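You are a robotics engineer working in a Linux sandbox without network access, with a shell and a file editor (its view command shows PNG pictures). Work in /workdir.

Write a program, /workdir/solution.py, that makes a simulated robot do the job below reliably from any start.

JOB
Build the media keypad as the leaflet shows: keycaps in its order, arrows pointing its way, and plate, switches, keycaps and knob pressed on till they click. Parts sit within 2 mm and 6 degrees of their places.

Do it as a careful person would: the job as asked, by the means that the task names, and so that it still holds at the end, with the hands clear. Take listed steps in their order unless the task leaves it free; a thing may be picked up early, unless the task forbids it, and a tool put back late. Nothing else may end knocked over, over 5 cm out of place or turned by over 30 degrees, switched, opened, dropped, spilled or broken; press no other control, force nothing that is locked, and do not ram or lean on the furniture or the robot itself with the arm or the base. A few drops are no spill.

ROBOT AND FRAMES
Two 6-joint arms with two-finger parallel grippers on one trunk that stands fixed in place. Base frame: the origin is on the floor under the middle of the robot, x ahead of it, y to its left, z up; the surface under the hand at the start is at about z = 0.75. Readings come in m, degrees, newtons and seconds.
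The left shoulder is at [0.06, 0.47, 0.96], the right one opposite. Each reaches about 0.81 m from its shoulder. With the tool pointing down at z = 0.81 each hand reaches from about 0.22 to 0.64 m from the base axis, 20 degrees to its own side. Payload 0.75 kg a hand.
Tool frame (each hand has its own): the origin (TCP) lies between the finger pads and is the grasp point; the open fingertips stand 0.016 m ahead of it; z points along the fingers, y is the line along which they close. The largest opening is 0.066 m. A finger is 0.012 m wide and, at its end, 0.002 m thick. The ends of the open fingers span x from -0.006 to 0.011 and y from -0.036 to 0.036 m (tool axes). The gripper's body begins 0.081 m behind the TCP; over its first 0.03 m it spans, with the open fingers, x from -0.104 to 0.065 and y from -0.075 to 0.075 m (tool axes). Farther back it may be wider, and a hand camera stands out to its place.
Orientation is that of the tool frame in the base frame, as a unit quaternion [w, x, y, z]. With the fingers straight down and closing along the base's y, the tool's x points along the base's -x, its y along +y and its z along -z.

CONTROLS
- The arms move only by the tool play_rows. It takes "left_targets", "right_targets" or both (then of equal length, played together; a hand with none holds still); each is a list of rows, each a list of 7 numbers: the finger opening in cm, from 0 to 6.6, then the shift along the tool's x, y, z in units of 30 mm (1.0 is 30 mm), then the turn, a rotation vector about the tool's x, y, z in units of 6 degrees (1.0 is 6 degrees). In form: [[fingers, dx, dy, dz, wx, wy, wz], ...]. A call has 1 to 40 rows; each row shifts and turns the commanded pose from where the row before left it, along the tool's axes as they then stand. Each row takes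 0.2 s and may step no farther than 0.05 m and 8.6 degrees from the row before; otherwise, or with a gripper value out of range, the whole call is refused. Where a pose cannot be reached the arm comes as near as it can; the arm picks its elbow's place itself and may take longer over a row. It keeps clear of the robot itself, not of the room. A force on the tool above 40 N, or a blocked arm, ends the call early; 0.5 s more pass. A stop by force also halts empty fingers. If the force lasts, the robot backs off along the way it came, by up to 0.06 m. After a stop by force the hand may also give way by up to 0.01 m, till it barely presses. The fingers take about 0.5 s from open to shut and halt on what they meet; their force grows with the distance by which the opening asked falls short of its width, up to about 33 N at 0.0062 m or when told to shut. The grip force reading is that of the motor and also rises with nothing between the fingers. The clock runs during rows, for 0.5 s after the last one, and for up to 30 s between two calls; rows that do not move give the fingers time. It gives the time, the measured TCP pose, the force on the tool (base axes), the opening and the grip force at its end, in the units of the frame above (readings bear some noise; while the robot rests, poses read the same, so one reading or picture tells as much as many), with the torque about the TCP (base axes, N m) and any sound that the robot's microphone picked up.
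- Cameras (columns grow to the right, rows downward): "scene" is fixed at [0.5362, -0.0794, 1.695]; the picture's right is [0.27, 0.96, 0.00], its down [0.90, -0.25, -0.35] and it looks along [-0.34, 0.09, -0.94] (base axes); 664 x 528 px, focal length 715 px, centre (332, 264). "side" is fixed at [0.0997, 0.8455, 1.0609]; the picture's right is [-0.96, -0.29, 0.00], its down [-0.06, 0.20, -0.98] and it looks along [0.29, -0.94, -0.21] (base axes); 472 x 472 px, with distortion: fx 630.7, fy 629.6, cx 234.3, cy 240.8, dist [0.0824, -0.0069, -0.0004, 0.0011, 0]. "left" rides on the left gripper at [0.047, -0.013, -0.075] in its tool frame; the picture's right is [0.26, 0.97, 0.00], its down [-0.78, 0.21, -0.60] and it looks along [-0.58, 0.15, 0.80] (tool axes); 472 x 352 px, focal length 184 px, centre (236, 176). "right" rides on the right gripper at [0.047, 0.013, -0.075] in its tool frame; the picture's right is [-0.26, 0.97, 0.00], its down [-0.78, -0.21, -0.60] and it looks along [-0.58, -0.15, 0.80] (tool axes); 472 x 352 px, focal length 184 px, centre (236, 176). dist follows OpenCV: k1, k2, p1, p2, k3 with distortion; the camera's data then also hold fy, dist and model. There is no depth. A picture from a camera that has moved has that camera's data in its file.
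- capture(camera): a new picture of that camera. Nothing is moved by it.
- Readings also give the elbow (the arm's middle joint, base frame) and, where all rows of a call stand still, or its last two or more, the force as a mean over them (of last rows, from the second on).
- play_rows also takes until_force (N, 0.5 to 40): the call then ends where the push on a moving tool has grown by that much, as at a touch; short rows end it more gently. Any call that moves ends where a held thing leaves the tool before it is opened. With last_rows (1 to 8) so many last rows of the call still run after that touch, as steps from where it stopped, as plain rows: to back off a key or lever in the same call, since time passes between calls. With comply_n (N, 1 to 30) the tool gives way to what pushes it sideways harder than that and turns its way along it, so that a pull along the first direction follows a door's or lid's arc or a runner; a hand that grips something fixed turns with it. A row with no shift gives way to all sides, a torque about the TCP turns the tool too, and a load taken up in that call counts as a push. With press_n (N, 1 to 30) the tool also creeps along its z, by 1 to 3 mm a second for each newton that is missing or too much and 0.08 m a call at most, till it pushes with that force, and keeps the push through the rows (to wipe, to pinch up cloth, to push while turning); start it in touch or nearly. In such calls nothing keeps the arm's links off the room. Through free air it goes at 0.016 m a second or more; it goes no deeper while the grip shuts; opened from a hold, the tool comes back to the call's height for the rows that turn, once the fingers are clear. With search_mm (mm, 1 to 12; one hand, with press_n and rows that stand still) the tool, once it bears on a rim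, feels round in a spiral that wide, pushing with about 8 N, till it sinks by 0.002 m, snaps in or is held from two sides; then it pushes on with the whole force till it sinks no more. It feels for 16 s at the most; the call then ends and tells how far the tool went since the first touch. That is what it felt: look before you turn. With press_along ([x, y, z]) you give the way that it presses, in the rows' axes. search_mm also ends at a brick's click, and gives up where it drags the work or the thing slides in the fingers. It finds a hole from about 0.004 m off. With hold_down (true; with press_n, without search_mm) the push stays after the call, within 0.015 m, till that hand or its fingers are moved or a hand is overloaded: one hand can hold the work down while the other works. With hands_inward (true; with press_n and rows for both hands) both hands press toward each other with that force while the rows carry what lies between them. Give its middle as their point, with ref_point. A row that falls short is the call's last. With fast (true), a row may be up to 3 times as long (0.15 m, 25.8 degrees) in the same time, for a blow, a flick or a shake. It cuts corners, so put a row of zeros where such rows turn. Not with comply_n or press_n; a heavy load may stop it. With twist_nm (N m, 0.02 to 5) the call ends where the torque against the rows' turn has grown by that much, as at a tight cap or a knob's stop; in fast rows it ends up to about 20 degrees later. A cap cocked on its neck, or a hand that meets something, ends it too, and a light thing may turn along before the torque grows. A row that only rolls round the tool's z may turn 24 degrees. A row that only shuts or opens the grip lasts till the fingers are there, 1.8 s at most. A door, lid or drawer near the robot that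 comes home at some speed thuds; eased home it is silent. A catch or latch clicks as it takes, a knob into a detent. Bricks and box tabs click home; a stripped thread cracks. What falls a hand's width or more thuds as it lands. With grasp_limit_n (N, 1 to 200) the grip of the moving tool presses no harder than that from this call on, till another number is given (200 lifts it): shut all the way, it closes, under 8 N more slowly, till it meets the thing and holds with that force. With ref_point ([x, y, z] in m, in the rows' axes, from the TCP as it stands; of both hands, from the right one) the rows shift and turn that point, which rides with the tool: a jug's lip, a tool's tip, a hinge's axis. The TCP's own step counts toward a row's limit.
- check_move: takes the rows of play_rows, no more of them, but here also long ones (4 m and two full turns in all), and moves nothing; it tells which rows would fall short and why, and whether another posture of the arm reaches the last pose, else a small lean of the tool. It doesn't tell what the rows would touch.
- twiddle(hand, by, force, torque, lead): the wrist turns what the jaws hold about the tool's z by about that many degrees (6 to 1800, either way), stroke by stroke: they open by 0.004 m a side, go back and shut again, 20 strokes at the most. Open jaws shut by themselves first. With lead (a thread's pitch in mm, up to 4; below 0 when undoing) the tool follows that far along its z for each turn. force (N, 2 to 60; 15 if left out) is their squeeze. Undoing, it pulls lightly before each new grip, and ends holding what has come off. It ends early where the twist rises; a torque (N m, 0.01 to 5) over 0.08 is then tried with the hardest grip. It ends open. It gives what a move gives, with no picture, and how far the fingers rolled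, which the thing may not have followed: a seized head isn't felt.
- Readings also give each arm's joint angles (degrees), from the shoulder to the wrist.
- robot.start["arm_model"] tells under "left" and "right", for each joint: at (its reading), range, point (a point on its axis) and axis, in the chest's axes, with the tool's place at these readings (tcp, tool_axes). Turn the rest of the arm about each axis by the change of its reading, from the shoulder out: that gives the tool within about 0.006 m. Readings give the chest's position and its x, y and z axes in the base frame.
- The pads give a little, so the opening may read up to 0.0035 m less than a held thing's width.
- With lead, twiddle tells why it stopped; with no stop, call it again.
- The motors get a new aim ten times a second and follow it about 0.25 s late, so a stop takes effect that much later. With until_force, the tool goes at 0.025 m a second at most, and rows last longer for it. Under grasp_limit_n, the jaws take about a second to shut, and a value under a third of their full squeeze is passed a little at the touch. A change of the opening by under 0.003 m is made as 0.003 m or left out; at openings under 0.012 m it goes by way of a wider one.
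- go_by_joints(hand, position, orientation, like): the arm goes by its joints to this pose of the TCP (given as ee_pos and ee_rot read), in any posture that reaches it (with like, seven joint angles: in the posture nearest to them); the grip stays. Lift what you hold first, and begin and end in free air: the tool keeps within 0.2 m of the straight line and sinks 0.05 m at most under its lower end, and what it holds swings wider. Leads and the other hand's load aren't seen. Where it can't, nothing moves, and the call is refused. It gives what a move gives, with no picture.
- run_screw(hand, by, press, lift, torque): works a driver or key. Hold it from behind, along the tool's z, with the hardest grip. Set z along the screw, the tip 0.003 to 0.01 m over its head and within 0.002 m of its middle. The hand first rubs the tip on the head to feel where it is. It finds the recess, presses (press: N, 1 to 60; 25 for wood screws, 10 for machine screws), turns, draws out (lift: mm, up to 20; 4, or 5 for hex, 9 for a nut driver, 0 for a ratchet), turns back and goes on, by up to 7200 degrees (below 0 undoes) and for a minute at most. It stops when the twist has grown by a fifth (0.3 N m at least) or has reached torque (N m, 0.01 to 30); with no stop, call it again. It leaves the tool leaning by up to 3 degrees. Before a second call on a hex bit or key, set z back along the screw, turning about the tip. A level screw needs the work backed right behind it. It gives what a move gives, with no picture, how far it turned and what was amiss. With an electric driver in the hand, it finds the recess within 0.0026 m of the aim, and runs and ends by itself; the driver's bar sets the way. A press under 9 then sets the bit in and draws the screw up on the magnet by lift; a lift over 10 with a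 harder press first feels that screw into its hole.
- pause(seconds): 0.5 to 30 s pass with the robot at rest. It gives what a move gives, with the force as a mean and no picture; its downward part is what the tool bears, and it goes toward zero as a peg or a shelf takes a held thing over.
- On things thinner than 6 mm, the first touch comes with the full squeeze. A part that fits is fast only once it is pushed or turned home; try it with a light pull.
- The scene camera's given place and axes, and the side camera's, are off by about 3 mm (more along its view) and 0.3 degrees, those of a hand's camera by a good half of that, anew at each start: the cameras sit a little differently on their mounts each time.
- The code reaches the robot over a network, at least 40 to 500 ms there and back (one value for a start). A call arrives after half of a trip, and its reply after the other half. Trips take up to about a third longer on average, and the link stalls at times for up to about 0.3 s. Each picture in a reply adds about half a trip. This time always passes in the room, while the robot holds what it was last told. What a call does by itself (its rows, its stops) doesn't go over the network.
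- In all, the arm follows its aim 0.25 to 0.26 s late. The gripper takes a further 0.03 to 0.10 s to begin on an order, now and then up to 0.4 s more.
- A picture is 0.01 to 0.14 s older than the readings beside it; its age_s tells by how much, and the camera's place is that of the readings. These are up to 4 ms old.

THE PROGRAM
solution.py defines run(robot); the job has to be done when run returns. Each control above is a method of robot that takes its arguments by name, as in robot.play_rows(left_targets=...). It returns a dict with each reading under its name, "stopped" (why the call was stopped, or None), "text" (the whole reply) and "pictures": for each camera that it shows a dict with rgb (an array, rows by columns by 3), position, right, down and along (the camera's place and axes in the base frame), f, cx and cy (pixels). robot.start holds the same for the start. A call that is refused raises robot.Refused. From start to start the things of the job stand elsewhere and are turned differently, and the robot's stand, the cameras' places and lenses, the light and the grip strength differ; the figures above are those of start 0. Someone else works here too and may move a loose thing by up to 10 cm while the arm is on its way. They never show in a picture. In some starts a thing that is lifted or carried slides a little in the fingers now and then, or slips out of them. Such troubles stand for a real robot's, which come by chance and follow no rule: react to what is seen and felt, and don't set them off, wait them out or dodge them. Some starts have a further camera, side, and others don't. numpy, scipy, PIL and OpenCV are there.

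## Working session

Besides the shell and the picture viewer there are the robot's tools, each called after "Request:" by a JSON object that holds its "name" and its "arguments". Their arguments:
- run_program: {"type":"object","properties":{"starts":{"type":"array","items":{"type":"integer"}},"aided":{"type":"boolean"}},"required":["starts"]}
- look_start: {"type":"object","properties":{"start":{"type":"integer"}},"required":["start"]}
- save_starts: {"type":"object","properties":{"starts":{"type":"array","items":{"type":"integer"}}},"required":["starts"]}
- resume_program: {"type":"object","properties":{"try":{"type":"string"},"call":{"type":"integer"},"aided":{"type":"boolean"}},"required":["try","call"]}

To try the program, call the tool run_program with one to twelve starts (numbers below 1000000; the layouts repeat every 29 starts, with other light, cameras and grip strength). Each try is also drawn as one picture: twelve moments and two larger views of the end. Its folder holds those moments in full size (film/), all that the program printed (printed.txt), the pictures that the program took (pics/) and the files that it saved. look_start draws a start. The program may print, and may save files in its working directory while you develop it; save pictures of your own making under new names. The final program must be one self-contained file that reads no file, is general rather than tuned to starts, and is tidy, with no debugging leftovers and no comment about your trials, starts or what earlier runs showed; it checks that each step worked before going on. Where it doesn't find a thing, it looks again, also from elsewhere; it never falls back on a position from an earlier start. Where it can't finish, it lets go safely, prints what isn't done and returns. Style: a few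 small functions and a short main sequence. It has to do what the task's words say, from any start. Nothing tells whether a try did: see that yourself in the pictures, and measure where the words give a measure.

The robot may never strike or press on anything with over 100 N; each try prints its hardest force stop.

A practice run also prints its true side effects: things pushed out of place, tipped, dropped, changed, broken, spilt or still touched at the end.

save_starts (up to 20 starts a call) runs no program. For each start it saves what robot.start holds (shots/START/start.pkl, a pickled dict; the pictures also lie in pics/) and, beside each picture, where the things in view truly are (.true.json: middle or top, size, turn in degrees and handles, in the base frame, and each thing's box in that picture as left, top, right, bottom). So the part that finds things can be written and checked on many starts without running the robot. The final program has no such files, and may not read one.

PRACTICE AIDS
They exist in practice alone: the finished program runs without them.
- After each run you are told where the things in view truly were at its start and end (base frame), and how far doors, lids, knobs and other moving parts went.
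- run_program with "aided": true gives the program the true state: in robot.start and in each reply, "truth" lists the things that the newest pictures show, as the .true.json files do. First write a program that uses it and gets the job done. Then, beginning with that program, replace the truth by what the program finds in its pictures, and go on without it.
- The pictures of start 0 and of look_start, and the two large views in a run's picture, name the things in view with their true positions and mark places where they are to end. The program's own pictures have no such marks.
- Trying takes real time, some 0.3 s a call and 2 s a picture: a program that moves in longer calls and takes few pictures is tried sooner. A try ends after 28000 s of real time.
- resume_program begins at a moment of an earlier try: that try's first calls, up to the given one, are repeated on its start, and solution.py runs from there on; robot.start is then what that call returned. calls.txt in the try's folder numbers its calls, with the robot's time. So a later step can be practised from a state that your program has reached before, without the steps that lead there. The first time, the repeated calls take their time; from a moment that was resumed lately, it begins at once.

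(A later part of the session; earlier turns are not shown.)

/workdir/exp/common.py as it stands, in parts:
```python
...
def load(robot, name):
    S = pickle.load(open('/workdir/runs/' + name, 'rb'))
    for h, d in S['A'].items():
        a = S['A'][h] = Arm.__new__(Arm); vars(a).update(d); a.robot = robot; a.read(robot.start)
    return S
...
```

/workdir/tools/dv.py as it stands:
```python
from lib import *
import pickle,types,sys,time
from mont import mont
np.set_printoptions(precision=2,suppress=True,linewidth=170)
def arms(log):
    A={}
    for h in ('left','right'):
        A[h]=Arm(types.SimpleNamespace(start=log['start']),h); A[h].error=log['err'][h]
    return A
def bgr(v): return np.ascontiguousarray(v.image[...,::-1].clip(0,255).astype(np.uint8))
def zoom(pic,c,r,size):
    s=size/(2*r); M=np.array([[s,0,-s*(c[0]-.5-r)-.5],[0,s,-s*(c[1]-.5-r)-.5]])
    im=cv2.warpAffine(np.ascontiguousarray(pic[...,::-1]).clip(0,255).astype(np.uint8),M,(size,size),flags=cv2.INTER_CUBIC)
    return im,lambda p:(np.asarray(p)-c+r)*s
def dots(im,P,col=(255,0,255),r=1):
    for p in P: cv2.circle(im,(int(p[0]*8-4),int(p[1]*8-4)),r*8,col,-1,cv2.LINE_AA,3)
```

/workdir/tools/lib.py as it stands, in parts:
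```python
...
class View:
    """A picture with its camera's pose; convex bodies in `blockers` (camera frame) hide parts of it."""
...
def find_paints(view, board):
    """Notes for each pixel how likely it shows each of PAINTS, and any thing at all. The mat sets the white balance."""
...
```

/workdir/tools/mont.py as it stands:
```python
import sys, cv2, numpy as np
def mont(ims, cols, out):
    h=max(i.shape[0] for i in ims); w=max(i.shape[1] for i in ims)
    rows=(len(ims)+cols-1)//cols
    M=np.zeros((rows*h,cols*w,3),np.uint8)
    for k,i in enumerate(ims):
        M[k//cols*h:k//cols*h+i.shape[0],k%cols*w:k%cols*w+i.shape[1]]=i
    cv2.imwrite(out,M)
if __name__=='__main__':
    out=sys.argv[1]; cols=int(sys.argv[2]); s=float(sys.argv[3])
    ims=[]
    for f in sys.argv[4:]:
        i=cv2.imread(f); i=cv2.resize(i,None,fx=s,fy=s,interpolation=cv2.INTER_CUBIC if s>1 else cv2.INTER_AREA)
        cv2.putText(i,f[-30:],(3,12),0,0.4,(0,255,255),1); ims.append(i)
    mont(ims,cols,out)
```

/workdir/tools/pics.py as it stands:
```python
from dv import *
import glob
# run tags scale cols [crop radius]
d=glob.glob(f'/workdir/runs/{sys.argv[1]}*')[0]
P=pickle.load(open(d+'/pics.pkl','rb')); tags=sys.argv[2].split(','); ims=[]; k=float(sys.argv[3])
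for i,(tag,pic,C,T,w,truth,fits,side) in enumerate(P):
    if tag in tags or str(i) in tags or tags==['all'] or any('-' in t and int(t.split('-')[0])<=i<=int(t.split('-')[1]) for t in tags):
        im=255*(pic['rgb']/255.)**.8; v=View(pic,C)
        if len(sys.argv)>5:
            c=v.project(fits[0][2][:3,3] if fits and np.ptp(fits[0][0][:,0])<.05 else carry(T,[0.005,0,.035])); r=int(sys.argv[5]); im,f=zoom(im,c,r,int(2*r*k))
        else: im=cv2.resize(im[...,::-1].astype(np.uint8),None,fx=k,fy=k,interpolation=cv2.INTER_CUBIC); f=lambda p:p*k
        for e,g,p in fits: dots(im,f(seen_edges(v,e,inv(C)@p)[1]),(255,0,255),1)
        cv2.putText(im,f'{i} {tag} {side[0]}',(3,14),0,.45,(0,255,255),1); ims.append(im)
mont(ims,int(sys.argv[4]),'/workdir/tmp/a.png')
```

```bash
cd /workdir && grep -n "white keycap" runs/031_start7/out.txt | head -40; awk '/> fit_small.*white keycap/{f=1} f{print; n++} n>70{exit}' runs/031_start7/out.txt
```

```text
58:  < Thing(white keycap [ 502. -261.  755.] T179) True
209:  < Thing(white keycap [ 502. -261.  755.] T179) True
332:  < Thing(white keycap [399. 318. 769.] T98) True
341:  < Thing(white keycap [ 502. -261.  755.] T179) True
497:  < Thing(white keycap [ 502. -261.  755.] T179) True
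698:  < Thing(white keycap [ 501. -261.  755.] T179) True
725:  < Thing(white keycap [397. 194. 769.] T98) True
851:  < Thing(white keycap [ 501. -261.  755.] T179) True
987:  < Thing(white keycap [ 501. -261.  755.] T179) True
1047:  < Thing(white keycap [402. 318. 769.] T98) True
1050:  < Thing(white keycap [ 501. -261.  755.] T179) True
1203:  < Thing(white keycap [397. 318. 769.] T98) True
1206:  < Thing(white keycap [ 501. -261.  755.] T179) True
1368: > fit_small #1733 t2742  white keycap 3.050
1369:  > choose_grasp #1733 t2742  Thing(white keycap [ 501. -261.  755.] T179)
1371:  > pick_up #1733 t2742  right Thing(white keycap [ 501. -261.  755.] T179)
1381:  > choose_grasp #1753 t2781  Thing(white keycap [397. 318. 769.] T98)
1383:  > pick_up #1753 t2781  left Thing(white keycap [397. 318. 769.] T98)
1389:   TROUBLE the white keycap is not in the left hand as it should be
1392: > fit_small #1769 t2808  white keycap 3.050
1395:  < Thing(white keycap [494.  11. 766.] T179) True
1396:  > choose_grasp #1773 t2820  Thing(white keycap [494.  11. 766.] T179)
1398:  > pick_up #1773 t2820  right Thing(white keycap [494.  11. 766.] T179)
1408:  > inspect #1794 t2858  Thing(white keycap [491.  -2. 770.])
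1410:  < Thing(white keycap [492.   9. 766.] T178) True
1411:  > choose_grasp #1798 t2866  Thing(white keycap [492.   9. 766.] T178)
1413:  > pick_up #1798 t2866  left Thing(white keycap [492.   9. 766.] T178)
1423:  > inspect #1822 t2911  Thing(white keycap [365. 153. 770.])
1425:  < Thing(white keycap [359. 147. 766.] T178) True
1426:  > choose_grasp #1826 t2918  Thing(white keycap [359. 147. 766.] T178)
1428:  > pick_up #1826 t2918  left Thing(white keycap [359. 147. 766.] T178)
1438:  > inspect #1848 t2955  Thing(white keycap [365. 153. 770.])
1440:  < Thing(white keycap [357. 147. 766.] T179) True
1441:  > choose_grasp #1852 t2962  Thing(white keycap [357. 147. 766.] T179)
1443:  > pick_up #1852 t2962  left Thing(white keycap [357. 147. 766.] T179)
1453:  > inspect #1870 t2996  Thing(white keycap [365. 153. 769.])
1455:  < Thing(white keycap [360. 149. 766.] T179) True
1456:  > choose_grasp #1874 t3002  Thing(white keycap [360. 149. 766.] T179)
1458:  > pick_up #1874 t3002  left Thing(white keycap [360. 149. 766.] T179)
1468:  > inspect #1891 t3035  Thing(white keycap [365. 153. 769.])
 > fit_small #1733 t2742  white keycap 3.050
  > choose_grasp #1733 t2742  Thing(white keycap [ 501. -261.  755.] T179)
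  < choose_grasp right [-0.0 -7.6 -10.0 -31.3 -31.3 -86.0] False
  > pick_up #1733 t2742  right Thing(white keycap [ 501. -261.  755.] T179)
   pick_up pic262 q0.49 [-0.8 -1.1 -0.0 -0.2 0.1 0.4]
   settle 1 [0.0 0.3 0.7 -0.0 0.1 -0.2]
   slide [0.0 -0.4 -1.0 0.4 0.3 -0.2] F [ 2.1 -0.9  2.9]
   settle 0 [0.0 -0.4 -1.0 0.4 0.3 -0.2]
   width 0.017
   measure_held pic263 q0.45 [0.5 1.2 -0.3 1.4 0.0 0.2]
  > set_down #1744 t2762  right
   settle 4 [0.5 -0.4 -0.4 0.0 0.0 0.0]
   slide [4.4 2.3 -1.5 -0.5 0.5 -0.4] F [-3.9 -3.2  3.7]
  > choose_grasp #1753 t2781  Thing(white keycap [397. 318. 769.] T98)
  < choose_grasp left [-16.4 0.0 5.2 0.0 80.0 0.0] False
  > pick_up #1753 t2781  left Thing(white keycap [397. 318. 769.] T98)
   pick_up pic264 q0.23 [-0.0 -5.4 -0.2 -0.2 0.1 -0.2]
   settle 1 [-0.2 0.2 -0.5 0.0 -0.1 0.3]
   slide [-1.4 0.8 -2.1 -0.1 -0.1 0.3] F [-0.1  1.   9.8]
   settle 2 [-1.4 1.0 -2.0 -0.2 -0.4 -0.5]
   width 0.0
   TROUBLE the white keycap is not in the left hand as it should be
 > recover #1764 t2799 
  > survey #1767 t2805 
 > fit_small #1769 t2808  white keycap 3.050
  > inspect #1769 t2808  Thing(None [492.   9. 767.])
   pic266 white  0.72 T179 | white  0.72 T179 | white  0.57 T155 | white  0.57 T153 | switch 0.57 T0
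  < Thing(white keycap [494.  11. 766.] T179) True
  > choose_grasp #1773 t2820  Thing(white keycap [494.  11. 766.] T179)
  < choose_grasp right [13.0 -0.0 -5.5 -61.6 0.0 169.1] False
  > pick_up #1773 t2820  right Thing(white keycap [494.  11. 766.] T179)
   pick_up pic267 q0.46 [1.0 1.2 -0.0 -0.2 -0.3 0.3]
   settle 3 [0.8 -1.0 -0.1 0.3 0.2 -0.4]
   slide [1.1 -0.6 0.3 -0.2 -0.0 -0.2] F [-11.3  -8.3   3.7]
   settle 1 [0.7 -0.1 0.1 -0.0 0.0 -0.1]
   width 0.017
   measure_held pic268 q0.46 [-0.4 0.1 -0.7 -0.1 -1.1 -0.2]
  > set_down #1787 t2843  right
   settle 2 [-0.4 0.1 0.3 0.0 -0.0 0.0]
   slide [-2.6 -1.5 -1.1 0.4 -0.4 -0.1] F [0.9 0.7 3.8]
  > inspect #1794 t2858  Thing(white keycap [491.  -2. 770.])
   pic270 white  0.82 T178 | white  0.82 T178 | white  0.67 T0 | white  0.66 T0 | white  0.66 T98
  < Thing(white keycap [492.   9. 766.] T178) True
  > choose_grasp #1798 t2866  Thing(white keycap [492.   9. 766.] T178)
  < choose_grasp left [-0.0 -12.0 -6.6 -27.4 27.4 86.9] False
  > pick_up #1798 t2866  left Thing(white keycap [492.   9. 766.] T178)
   pick_up pic271 q0.65 [0.4 0.1 -0.1 -0.8 -0.2 0.5]
   settle 3 [0.3 0.7 -0.1 -0.0 0.1 0.0]
   slide [2.3 0.7 0.6 0.0 0.2 0.0] F [-13.7  11.9   5.3]
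   settle 2 [0.8 0.6 -0.8 -0.3 -0.1 0.0]
   width 0.017
   measure_held pic272 q0.49 [0.3 0.4 -0.5 -1.4 -0.1 0.2]
  > set_down #1813 t2891  left
   settle 4 [-1.0 0.1 -1.3 -0.1 -0.2 -0.1]
   slide [0.7 1.8 -1.5 -0.1 0.2 0.2] F [-8.9  5.5  4.5]
  > inspect #1822 t2911  Thing(white keycap [365. 153. 770.])
   pic274 white  0.88 T178 | white  0.86 T179 | white  0.70 T171 | white  0.68 T175 | white  0.64 T97
  < Thing(white keycap [359. 147. 766.] T178) True
  > choose_grasp #1826 t2918  Thing(white keycap [359. 147. 766.] T178)
  < choose_grasp left [-13.0 0.0 -5.5 0.0 40.0 0.0] False
  > pick_up #1826 t2918  left Thing(white keycap [359. 147. 766.] T178)
   pick_up pic275 q0.53 [0.2 0.8 -0.1 -0.3 0.5 0.2]
   settle 1 [0.5 -0.4 0.5 0.1 0.0 0.1]
   slide [0.4 0.2 -2.3 -0.1 -0.0 0.1] F [4.2 0.4 7.1]
   settle 2 [0.4 0.1 -2.3 0.0 0.1 -0.0]
   width 0.017
   measure_held pic276 q0.60 [0.7 -0.2 -0.9 -0.5 1.3 -0.5]
  > set_down #1838 t2937  left
   settle 5 [1.4 -2.6 1.3 0.3 0.2 -0.0]
   slide [-0.3 0.0 -1.0 0.1 -0.1 0.2] F [-12.5   9.2   7.4]
  > inspect #1848 t2955  Thing(white keycap [365. 153. 770.])
```

```bash
cd /workdir/tools && sed -i "s#d=glob.glob(f'/workdir/runs/{sys.argv\[1\]}\*')\[0\]#d=sorted(glob.glob(f'/workdir/runs/{sys.argv[1]}*'),key=len)[0]#" pics.py && python3 pics.py 031_start7 266-281 3 4 60
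```

```text
(no output)
```

View /workdir/tmp/a.png

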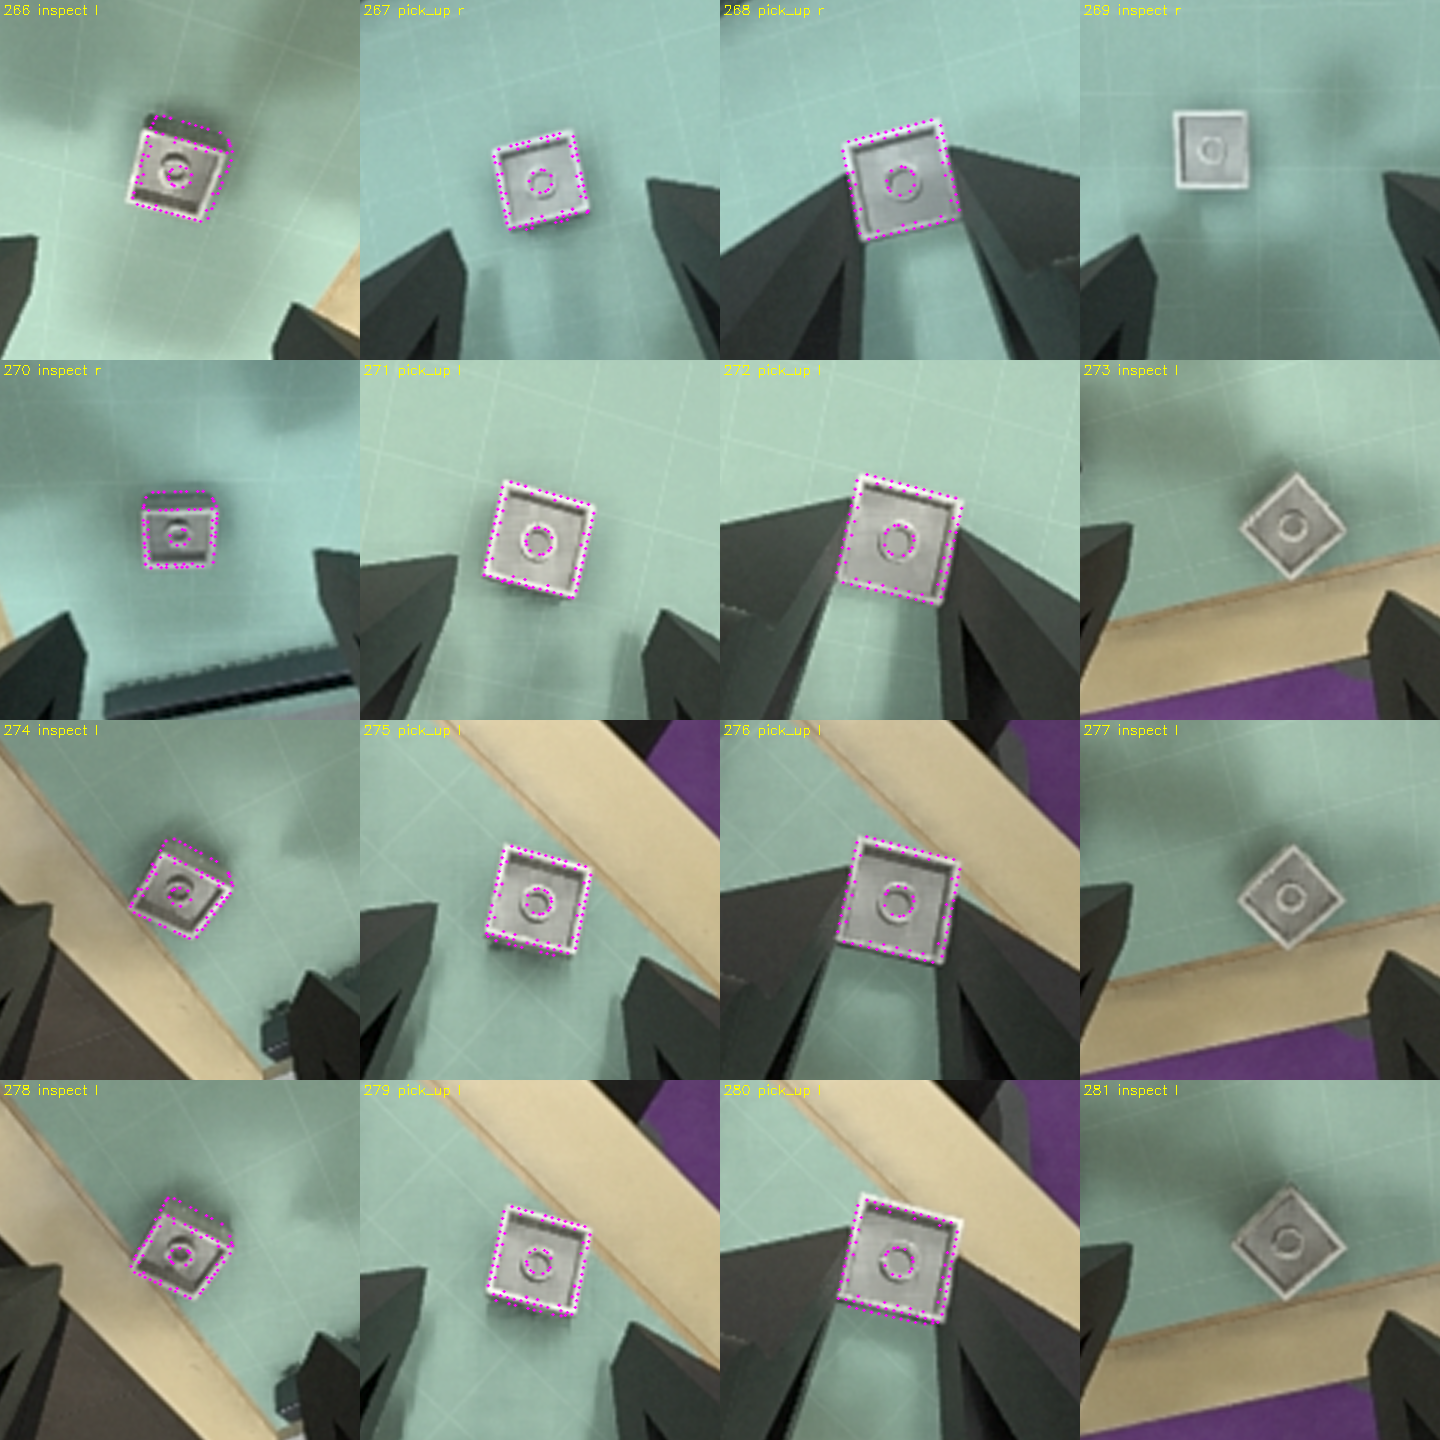

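```bash
cd /workdir && awk '/> fit_small.*blue keycap/{f=1} f' runs/031_start1/out.txt | grep -E "fit_small|< Thing|choose_grasp (left|right)|TROUBLE|< lower|!!|set_down|insert #" | cut -c1-130 | head -150
```

```text
 > fit_small #854 t1244  blue keycap -54.100
  < Thing(blue keycap [ 371. -228.  766.] T0) True
  < choose_grasp right [0.0 3.5 20.5 -127.3 127.3 0.0] False
  > set_down #871 t1266  right
  < Thing(blue keycap [327.   5. 766.] T0) True
  < choose_grasp left [0.0 6.2 19.6 122.0 -122.0 10.7] False
  > set_down #896 t1301  left
  < Thing(blue keycap [334. 216. 766.] T0) True
  < choose_grasp left [-3.6 0.0 20.5 0.0 155.0 0.0] False
  > set_down #919 t1328  left
  < Thing(blue keycap [352. 247. 766.] T1) True
  < choose_grasp left [-3.5 0.0 18.0 -180.0 0.0 0.0] True
  > insert #942 t1357  blue keycap -54.100
   < lower 6.358
   < lower 5.927
   < lower 5.133
   < lower 5.613
   < lower 4.739
   < lower 4.162
   < lower 3.537
   < lower 3.314
   < lower 4.300
   < lower 2.058
   < lower 3.692
   TROUBLE the blue keycap would not go in
  > set_down #1026 t1434  left
 > fit_small #1037 t1448  blue keycap -54.100
  < Thing(blue keycap [322. 255. 766.] T0) True
  < choose_grasp left [3.5 0.0 18.0 0.0 180.0 0.0] True
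  > insert #1053 t1465  blue keycap -54.100
   < lower 0.998
   !! 1065 ['heard: snap'] None [0.8, -4.7, 24.9]
 > fit_small #1068 t1483  green keycap -35.050
  < Thing(green keycap [ 279. -234.  766.] T0) True
  < choose_grasp right [4.9 0.0 20.1 -0.0 -175.0 -0.0] False
  > set_down #1082 t1504  right
  < Thing(green keycap [338.  18. 766.] T0) True
  < choose_grasp left [3.5 0.0 18.0 0.0 180.0 0.0] True
  > insert #1109 t1542  green keycap -35.050
   < lower 0.514
   !! 1123 ['heard: snap'] None [3.2, -2.0, 22.3]
 > fit_small #1126 t1562  yellow keycap -16.000
  < Thing(knob [360. -19. 769.] T0) True
  < Thing(yellow keycap [363. -77. 766.] T0) True
  < choose_grasp right [-0.0 -3.5 20.5 127.3 127.3 -0.0] False
  > set_down #1146 t1592  right
  < Thing(yellow keycap [338.  16. 766.] T0) True
  < choose_grasp left [3.5 0.0 18.0 0.0 180.0 0.0] True
  > insert #1169 t1624  yellow keycap -16.000
   < lower 1.978
   !! 1182 ['heard: snap'] None [5.1, -5.7, 17.7]
 > fit_small #1185 t1645  white keycap 3.050
  < Thing(None [289. 213. 767.]) False
  < Thing(None [290. 143. 767.]) False
  < Thing(None [404. 111. 767.]) False
  < Thing(None [398.  30. 767.]) False
  < Thing(None [267. 171. 767.]) False
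  < Thing(None [230. 111. 756.]) False
  < Thing(None [267. 120. 767.]) False
  < Thing(None [437. -37. 767.]) False
  < Thing(None [376.  74. 767.]) False
  < Thing(None [399. 161. 767.]) False
  < Thing(None [409. 271. 767.]) False
  < Thing(None [341. 166. 767.]) False
  < Thing(None [403. 262. 767.]) False
  < Thing(None [241. 145. 767.]) False
  < Thing(None [394. -67. 767.]) False
  < Thing(None [340.  29. 767.]) False
  < Thing(None [257. 128. 767.]) False
  < Thing(None [262. 236. 767.]) False
  < Thing(None [347.  -9. 767.]) False
  < Thing(None [298.  -7. 767.]) False
  < Thing(None [ 267. -111.  767.]) False
  < Thing(None [415.  25. 767.]) False
  < Thing(None [367. 150. 767.]) False
  < Thing(None [418.  62. 767.]) False
  < Thing(None [291. 136. 767.]) False
  < Thing(None [432.  -4. 767.]) False
  < Thing(None [388.  93. 767.]) False
  < Thing(None [370.  14. 767.]) False
  < Thing(None [311.  18. 767.]) False
  < Thing(None [317.  38. 767.]) False
  < Thing(None [232. -35. 756.]) False
  < Thing(None [313.  20. 767.]) False
  < Thing(None [391.  91. 767.]) False
  < Thing(None [397.  42. 767.]) False
  < Thing(None [304.  16. 767.]) False
  < Thing(None [411. 121. 767.]) False
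  < Thing(None [375.  36. 767.]) False
  < Thing(None [408. 236. 767.]) False
  < Thing(None [342. 177. 767.]) False
  < Thing(None [269. 156. 767.]) False
  < Thing(None [275. 260. 767.]) False
  < Thing(None [252. 124. 767.]) False
  < Thing(None [259. 243. 767.]) False
  < Thing(None [339.  30. 767.]) False
  < Thing(None [297.   2. 767.]) False
  < Thing(None [334. -58. 767.]) False
  < Thing(None [391. 107. 767.]) False
  < Thing(None [309. 147. 767.]) False
  < Thing(None [407. 120. 767.]) False
  < Thing(None [430.  71. 767.]) False
  < Thing(None [354.  25. 767.]) False
  < Thing(None [318.  -8. 767.]) False
  < Thing(None [ 387. -111.  767.]) False
  < Thing(None [258. -26. 767.]) False
  < Thing(None [227. -75. 756.]) False
  < Thing(None [427. -31. 767.]) False
  < Thing(None [ 256. -126.  767.]) False
  < Thing(None [384.  14. 767.]) False
  < Thing(None [327.  -1. 767.]) False
  < Thing(None [ 371. -113.  767.]) False
  < Thing(None [332. -68. 767.]) False
  < Thing(None [269. -13. 767.]) False
  < Thing(None [320.  28. 767.]) False
  < Thing(None [375.   4. 767.]) False
  < Thing(None [288.  26. 767.]) False
  < Thing(None [386.  60. 767.]) False
  < Thing(None [411. 107. 767.]) False
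  < Thing(None [422. 165. 767.]) False
  < Thing(None [420.  36. 767.]) False
  < Thing(None [397.  90. 767.]) False
  < Thing(None [455.  60. 756.]) False
  < Thing(None [369.  43. 767.]) False
  < Thing(None [432. 113. 767.]) False
  < Thing(None [437. -29. 767.]) False
  < Thing(None [399. 171. 767.]) False
  < Thing(None [338. 175. 767.]) False
  < Thing(None [382.  57. 767.]) False
  < Thing(None [346. -53. 767.]) False
  < Thing(None [399. 161. 767.]) False
  < Thing(None [284. 208. 767.]) False
  < Thing(None [347.  15. 767.]) False
  < Thing(None [254. 191. 767.]) False
  < Thing(None [311. 224. 767.]) False
  < Thing(None [350.  38. 767.]) False
  < Thing(None [418.  56. 767.]) False
  < Thing(None [443. -41. 767.]) False
  < Thing(None [355. 155. 767.]) False
  < Thing(None [408. 105. 767.]) False
  < Thing(None [261. 131. 767.]) False
  < Thing(None [372.  65. 767.]) False
  < Thing(None [291.  14. 767.]) False
  < Thing(None [308. 141. 767.]) False
  < Thing(None [255. 126. 767.]) False
  < Thing(None [232. -63. 756.]) False
  < Thing(None [422. 150. 767.]) False
  < Thing(None [426.  89. 767.]) False
  < Thing(None [387.  52. 767.]) False
  < Thing(None [344.  15. 767.]) False
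```

```bash
cd /workdir && cat tools/truth.py | head -40; python3 - <<'E'
import json,glob
f=sorted(glob.glob('/workdir/shots/7/pics/*scene*.true.json'))[0]
d=json.load(open(f))
for t in (d if isinstance(d,list) else d.get('things',d)): print(t)
E
```

```text
import json,glob
def things(s):
    out=[]
    for f in sorted(glob.glob(f'/workdir/shots/{s}/pics/*.true.json')):
        for t in json.load(open(f))['things']:
            if not any(o['name']==t['name'] and o['centre']==t['centre'] for o in out): out.append(t)
    return out
{'name': 'keypad case', 'centre': [0.435, 0.08, 0.774], 'size': [0.16, 0.046, 0.026], 'yaw': 15.0, 'tilt': 0, 'foot_top_z': [0.761, 0.786], 'box': [333, 280, 389, 404]}
{'name': 'keypad circuit board', 'centre': [0.485, 0.255, 0.779], 'size': [0.154, 0.04, 0.02], 'yaw': -90.0, 'tilt': 0, 'foot_top_z': [0.769, 0.789], 'box': [407, 395, 529, 478]}
{'name': 'switch plate', 'centre': [0.395, 0.255, 0.771], 'size': [0.16, 0.046, 0.005], 'yaw': -90.0, 'tilt': 0, 'foot_top_z': [0.769, 0.774], 'box': [433, 331, 559, 417]}
{'name': 'key switch', 'centre': [0.483, 0.008, 0.768], 'size': [0.016, 0.016, 0.015], 'yaw': 9.0, 'tilt': 0, 'foot_top_z': [0.761, 0.776], 'box': [290, 341, 305, 355]}
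{'name': 'key switch', 'centre': [0.429, -0.207, 0.768], 'size': [0.016, 0.016, 0.015], 'yaw': 143.0, 'tilt': 0, 'foot_top_z': [0.761, 0.776], 'box': [172, 237, 186, 251]}
{'name': 'key switch', 'centre': [0.476, -0.167, 0.768], 'size': [0.016, 0.016, 0.015], 'yaw': 74.0, 'tilt': 0, 'foot_top_z': [0.761, 0.776], 'box': [179, 278, 195, 294]}
{'name': 'key switch', 'centre': [0.511, -0.041, 0.768], 'size': [0.016, 0.016, 0.015], 'yaw': 164.0, 'tilt': 0, 'foot_top_z': [0.761, 0.776], 'box': [247, 342, 263, 358]}
{'name': 'key switch', 'centre': [0.42, -0.014, 0.768], 'size': [0.016, 0.016, 0.015], 'yaw': 117.0, 'tilt': 0, 'foot_top_z': [0.761, 0.776], 'box': [299, 294, 311, 306]}
{'name': 'keycap', 'centre': [0.56, -0.099, 0.754], 'size': [0.018, 0.018, 0.009], 'yaw': 0.0, 'tilt': 180, 'foot_top_z': [0.75, 0.759], 'box': [191, 356, 210, 374]}
{'name': 'keycap', 'centre': [0.46, -0.103, 0.765], 'size': [0.018, 0.018, 0.009], 'yaw': -54.0, 'tilt': 0, 'foot_top_z': [0.761, 0.77], 'box': [226, 289, 241, 305]}
{'name': 'keycap', 'centre': [0.532, 0.009, 0.765], 'size': [0.018, 0.018, 0.009], 'yaw': 21.0, 'tilt': 0, 'foot_top_z': [0.761, 0.77], 'box': [273, 374, 289, 389]}
{'name': 'keycap', 'centre': [0.497, -0.265, 0.754], 'size': [0.018, 0.018, 0.009], 'yaw': -58.0, 'tilt': 180, 'foot_top_z': [0.75, 0.759], 'box': [113, 263, 127, 277]}
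{'name': 'keycap', 'centre': [0.343, -0.085, 0.765], 'size': [0.018, 0.018, 0.009], 'yaw': 69.0, 'tilt': 0, 'foot_top_z': [0.761, 0.77], 'box': [277, 222, 295, 240]}
{'name': 'knurled knob', 'centre': [0.385, -0.221, 0.769], 'size': [0.022, 0.022, 0.016], 'yaw': 117.0, 'tilt': 0, 'foot_top_z': [0.761, 0.777], 'box': [177, 204, 195, 222]}
{'name': 'project board', 'centre': [0.44, 0.06, 0.759], 'size': [0.59, 0.21, 0.019], 'yaw': -90.0, 'tilt': 0, 'foot_top_z': [0.75, 0.769], 'box': [120, 183, 580, 517]}
{'name': 'precision screwdriver', 'centre': [0.673, -0.222, 0.756], 'size': [0.127, 0.012, 0.012], 'yaw': -6.0, 'tilt': 0, 'foot_top_z': [0.75, 0.762], 'box': [57, 357, 110, 424]}
```

```bash
cd /workdir && awk '/> fit_small.*white keycap/{f=1} f' runs/031_start1/out.txt | head -12 | cut -c1-150;  awk '/> fit_small.*white keycap/{f=1} f' runs/031_start1/out.txt | grep -vE "Thing\(None" | grep -E "fit_small|< Thing|choose_grasp (left|right)|TROUBLE|< lower|!!|set_down|insert #" | cut -c1-130 | head -120; cat tools/dv.py
```

```text
 > fit_small #1185 t1645  white keycap 3.050
  > inspect #1185 t1645  Thing(None [289. 213. 767.])
  < Thing(None [289. 213. 767.]) False
  > inspect #1187 t1647  Thing(None [290. 143. 767.])
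  < Thing(None [290. 143. 767.]) False
  > inspect #1189 t1649  Thing(None [404. 111. 767.])
  < Thing(None [404. 111. 767.]) False
  > inspect #1191 t1652  Thing(None [398.  30. 767.])
  < Thing(None [398.  30. 767.]) False
  > inspect #1193 t1653  Thing(None [267. 171. 767.])
  < Thing(None [267. 171. 767.]) False
  > inspect #1195 t1656  Thing(None [230. 111. 756.])
 > fit_small #1185 t1645  white keycap 3.050
  < Thing(knob [361. -20. 769.] T1) True
  < Thing(white keycap [ 385. -171.  766.] T0) True
  < choose_grasp right [0.0 3.5 20.5 -127.3 127.3 0.0] False
  > set_down #1923 t2790  right
  < Thing(white keycap [338.  16. 766.] T0) True
  < choose_grasp left [-3.5 0.0 18.0 -180.0 0.0 0.0] True
   !! 1947 [] stopped in row 2 (left hand): the held thing left the tool; the commanded pose is now the measured one [1.7, -2.4, 0
   TROUBLE the white keycap is not in the left hand as it should be
 > fit_small #1953 t2838  white keycap 3.050
  < Thing(white keycap [340.  18. 766.] T0) True
  < choose_grasp left [-0.0 -3.5 18.0 127.3 127.3 -0.0] True
  > insert #1972 t2866  white keycap 3.050
   < lower 2.145
   < lower 1.334
   < lower 0.977
   < lower -0.617
   < lower 0.253
   < lower -0.996
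   !! 2050 ['heard: snap'] None [1.4, -6.4, 25.2]
 > fit_small #2053 t2950  red keycap 22.100
  < Thing(red keycap [429. -61. 766.] T0) True
  < choose_grasp right [0.0 4.9 20.1 124.7 -124.7 5.4] False
  > set_down #2070 t2976  right
  < Thing(red keycap [338.  18. 766.] T0) True
  < choose_grasp left [-0.0 -3.5 18.0 127.3 127.3 -0.0] True
  > insert #2095 t3019  red keycap 22.100
   < lower 0.861
   !! 2108 ['heard: snap'] None [0.3, 1.2, 15.2]
 > fit_small #2111 t3035  knob 52
  < Thing(knob [360. -19. 769.] T0) True
  < choose_grasp left [2.5 2.5 21.0 -68.9 166.3 0.0] True
  > insert #2128 t3054  knob 52
   < lower 9.360
   < lower 1.041
   < lower 6.288
   < lower 7.080
   < lower -0.538
   < lower 6.612
   < lower 5.653
   < lower 6.946
   < lower 6.742
   TROUBLE the knob is not in the left hand as it should be
 > fit_small #2253 t3192  knob 52
  < Thing(knob [377.  71. 772.] T90) True
  < choose_grasp left [-11.8 3.2 12.3 152.5 -20.1 79.4] False
  > set_down #2268 t3213  left
   !! 2271 ["left hand out of reach, approached as far as the arm can: row 1 (row 1: the arm would meet the robot's body; short by
   !! 2273 ["left hand out of reach, approached as far as the arm can: row 1 (row 1: the arm would meet the robot's body; short by
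   !! 2274 ["left hand out of reach, approached as far as the arm can: row 1 (row 1: the arm would meet the robot's body; short by
  < Thing(knob [334. -36. 773.]) False
  < Thing(knob [336. -34. 769.] T0) True
  < choose_grasp left [-2.5 -2.5 21.0 166.3 68.9 -0.0] True
  > insert #2306 t3272  knob 52
   < lower 9.440
   < lower 8.501
   < lower 7.634
   < lower 7.144
   < lower 7.186
   < lower 7.337
   < lower 6.966
   < lower 5.965
   < lower 5.957
   < lower 5.892
   < lower 6.626
   TROUBLE the knob would not go in
  > set_down #2458 t3435  left
 > fit_small #2471 t3453  knob 52
  < Thing(knob [272. 156. 769.] T0) True
  < choose_grasp left [-3.4 0.9 21.0 -178.5 23.5 0.0] True
  > insert #2490 t3486  knob 52
   < lower 9.740
   < lower 6.108
   < lower 0.749
   < lower 0.008
   < lower 0.732
   < lower 0.816
   < lower 1.262
   < lower -1.455
   < lower 2.586
   < lower 0.082
   < lower 5.311
   TROUBLE the knob would not go in
 > fit_small #2643 t3652  knob 52
  < Thing(knob [401. 169. 772.] T89) True
   TROUBLE no hand can get at the knob
from lib import *
import pickle,types,sys,time
from mont import mont
np.set_printoptions(precision=2,suppress=True,linewidth=170)
def arms(log):
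    A={}
    for h in ('left','right'):
        A[h]=Arm(types.SimpleNamespace(start=log['start']),h); A[h].error=log['err'][h]
    return A
def bgr(v): return np.ascontiguousarray(v.image[...,::-1].clip(0,255).astype(np.uint8))
def zoom(pic,c,r,size):
    s=size/(2*r); M=np.array([[s,0,-s*(c[0]-.5-r)-.5],[0,s,-s*(c[1]-.5-r)-.5]])
    im=cv2.warpAffine(np.ascontiguousarray(pic[...,::-1]).clip(0,255).astype(np.uint8),M,(size,size),flags=cv2.INTER_CUBIC)
    return im,lambda p:(np.asarray(p)-c+r)*s
def dots(im,P,col=(255,0,255),r=1):
    for p in P: cv2.circle(im,(int(p[0]*8-4),int(p[1]*8-4)),r*8,col,-1,cv2.LINE_AA,3)
```

```bash
cd /workdir/tools && cat > t_ph.py <<'E'
from dv import *
import glob
d=sorted(glob.glob(f'/workdir/runs/{sys.argv[1]}*'),key=len)[0]
P=pickle.load(open(d+'/pics.pkl','rb'))
ck=sorted(glob.glob(d+'/ck*.pkl'),key=lambda f:int(f.split('ck')[-1][:-4]))
for f in ck:
    S=pickle.load(open(f,'rb')); print(f.split('/')[-1],len(S['loose']),end='; ')
print(len(P)); print(''.join((p[0] or '?')[0]+('' if i%20 else '[%d]'%i) for i,p in enumerate(P)))
board=S['board']; ims=[]
for i in map(int,sys.argv[2].split(',')):
    tag,pic,C,T,w,truth,fits,side=P[i]; v=View(pic,C); find_paints(v,board)
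    ims+= [np.ascontiguousarray(pic['rgb'][...,::-1]),np.dstack([(255*v.cover).astype(np.uint8)]*3)]
mont(ims,4,'/workdir/tmp/a.png')
E
python3 t_ph.py 031_start1 200,202,204,206,208,210,300,302
```

```text
ck44.pkl 11; ck66.pkl 11; ck96.pkl 11; ck178.pkl 17; ck255.pkl 22; ck296.pkl 12; ck421.pkl 32; ck578.pkl 19; ck854.pkl 20; ck1037.pkl 8; ck1068.pkl 12; ck1126.pkl 17; ck1185.pkl 17; ck1953.pkl 5; ck2053.pkl 13; ck2111.pkl 13; ck2253.pkl 3; ck2471.pkl 3; ck2643.pkl 4; 697
m[0]mmmmmiiiippiippiippi[20]iippiippiippiiiiippi[40]iiiiippiippiippiippi[60]ippiiiiiiiiiiiiiiiii[80]iiiiiiiiiiiiiiiiiiii[100]iiiiiiiiiiiiiiiiippi[120]liiiiiiiiiiiiiiiiiii[140]iiiiiiiiiiiiiiiiiiii[160]iiiiiiiiiiiiiiiiiiii[180]iiiiiiiiiiiiiiiiiiii[200]iiiiiiiiiiiiiiiiiiii[220]iiiippiippiiippiippi[240]ippiippillllllllllii[260]ppiiippiippiiiiippii[280]ppiiiiiiiiiiiiiiiiii[300]iiiiiiiiiiiiiiiiiiii[320]iiiiiiiiiiiiiiiiiiii[340]iiiiiiiiiiiiiiiiiiii[360]iiiiiiiiiiiiiiiiiiii[380]iiiiiiiiiiiiiiiiiiii[400]iiiiiiiiiiiiiiiiiiii[420]iiiiiiiiiiiiiiiiiiii[440]iiiiiiiiiiiiiiiiiiii[460]iiiiiiiiiiiiiiiiiiii[480]iiiiiiiiiiiiiiiiiiii[500]iiiiiiiiiiiiiiiiiiii[520]iiiiiiiiiiiiiiiiiiii[540]iiiiiiiiiiiiiiiiiiii[560]iiiiiiiiiiiiiiiiiiii[580]iiiiiiiiiiiiiiiiiiii[600]iiiiiiiiiiiiiiippiip[620]piippillllliippiippi[640]iippillllllllliippii[660]iiiippilllllllllliii[680]ippillllllllllii
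```

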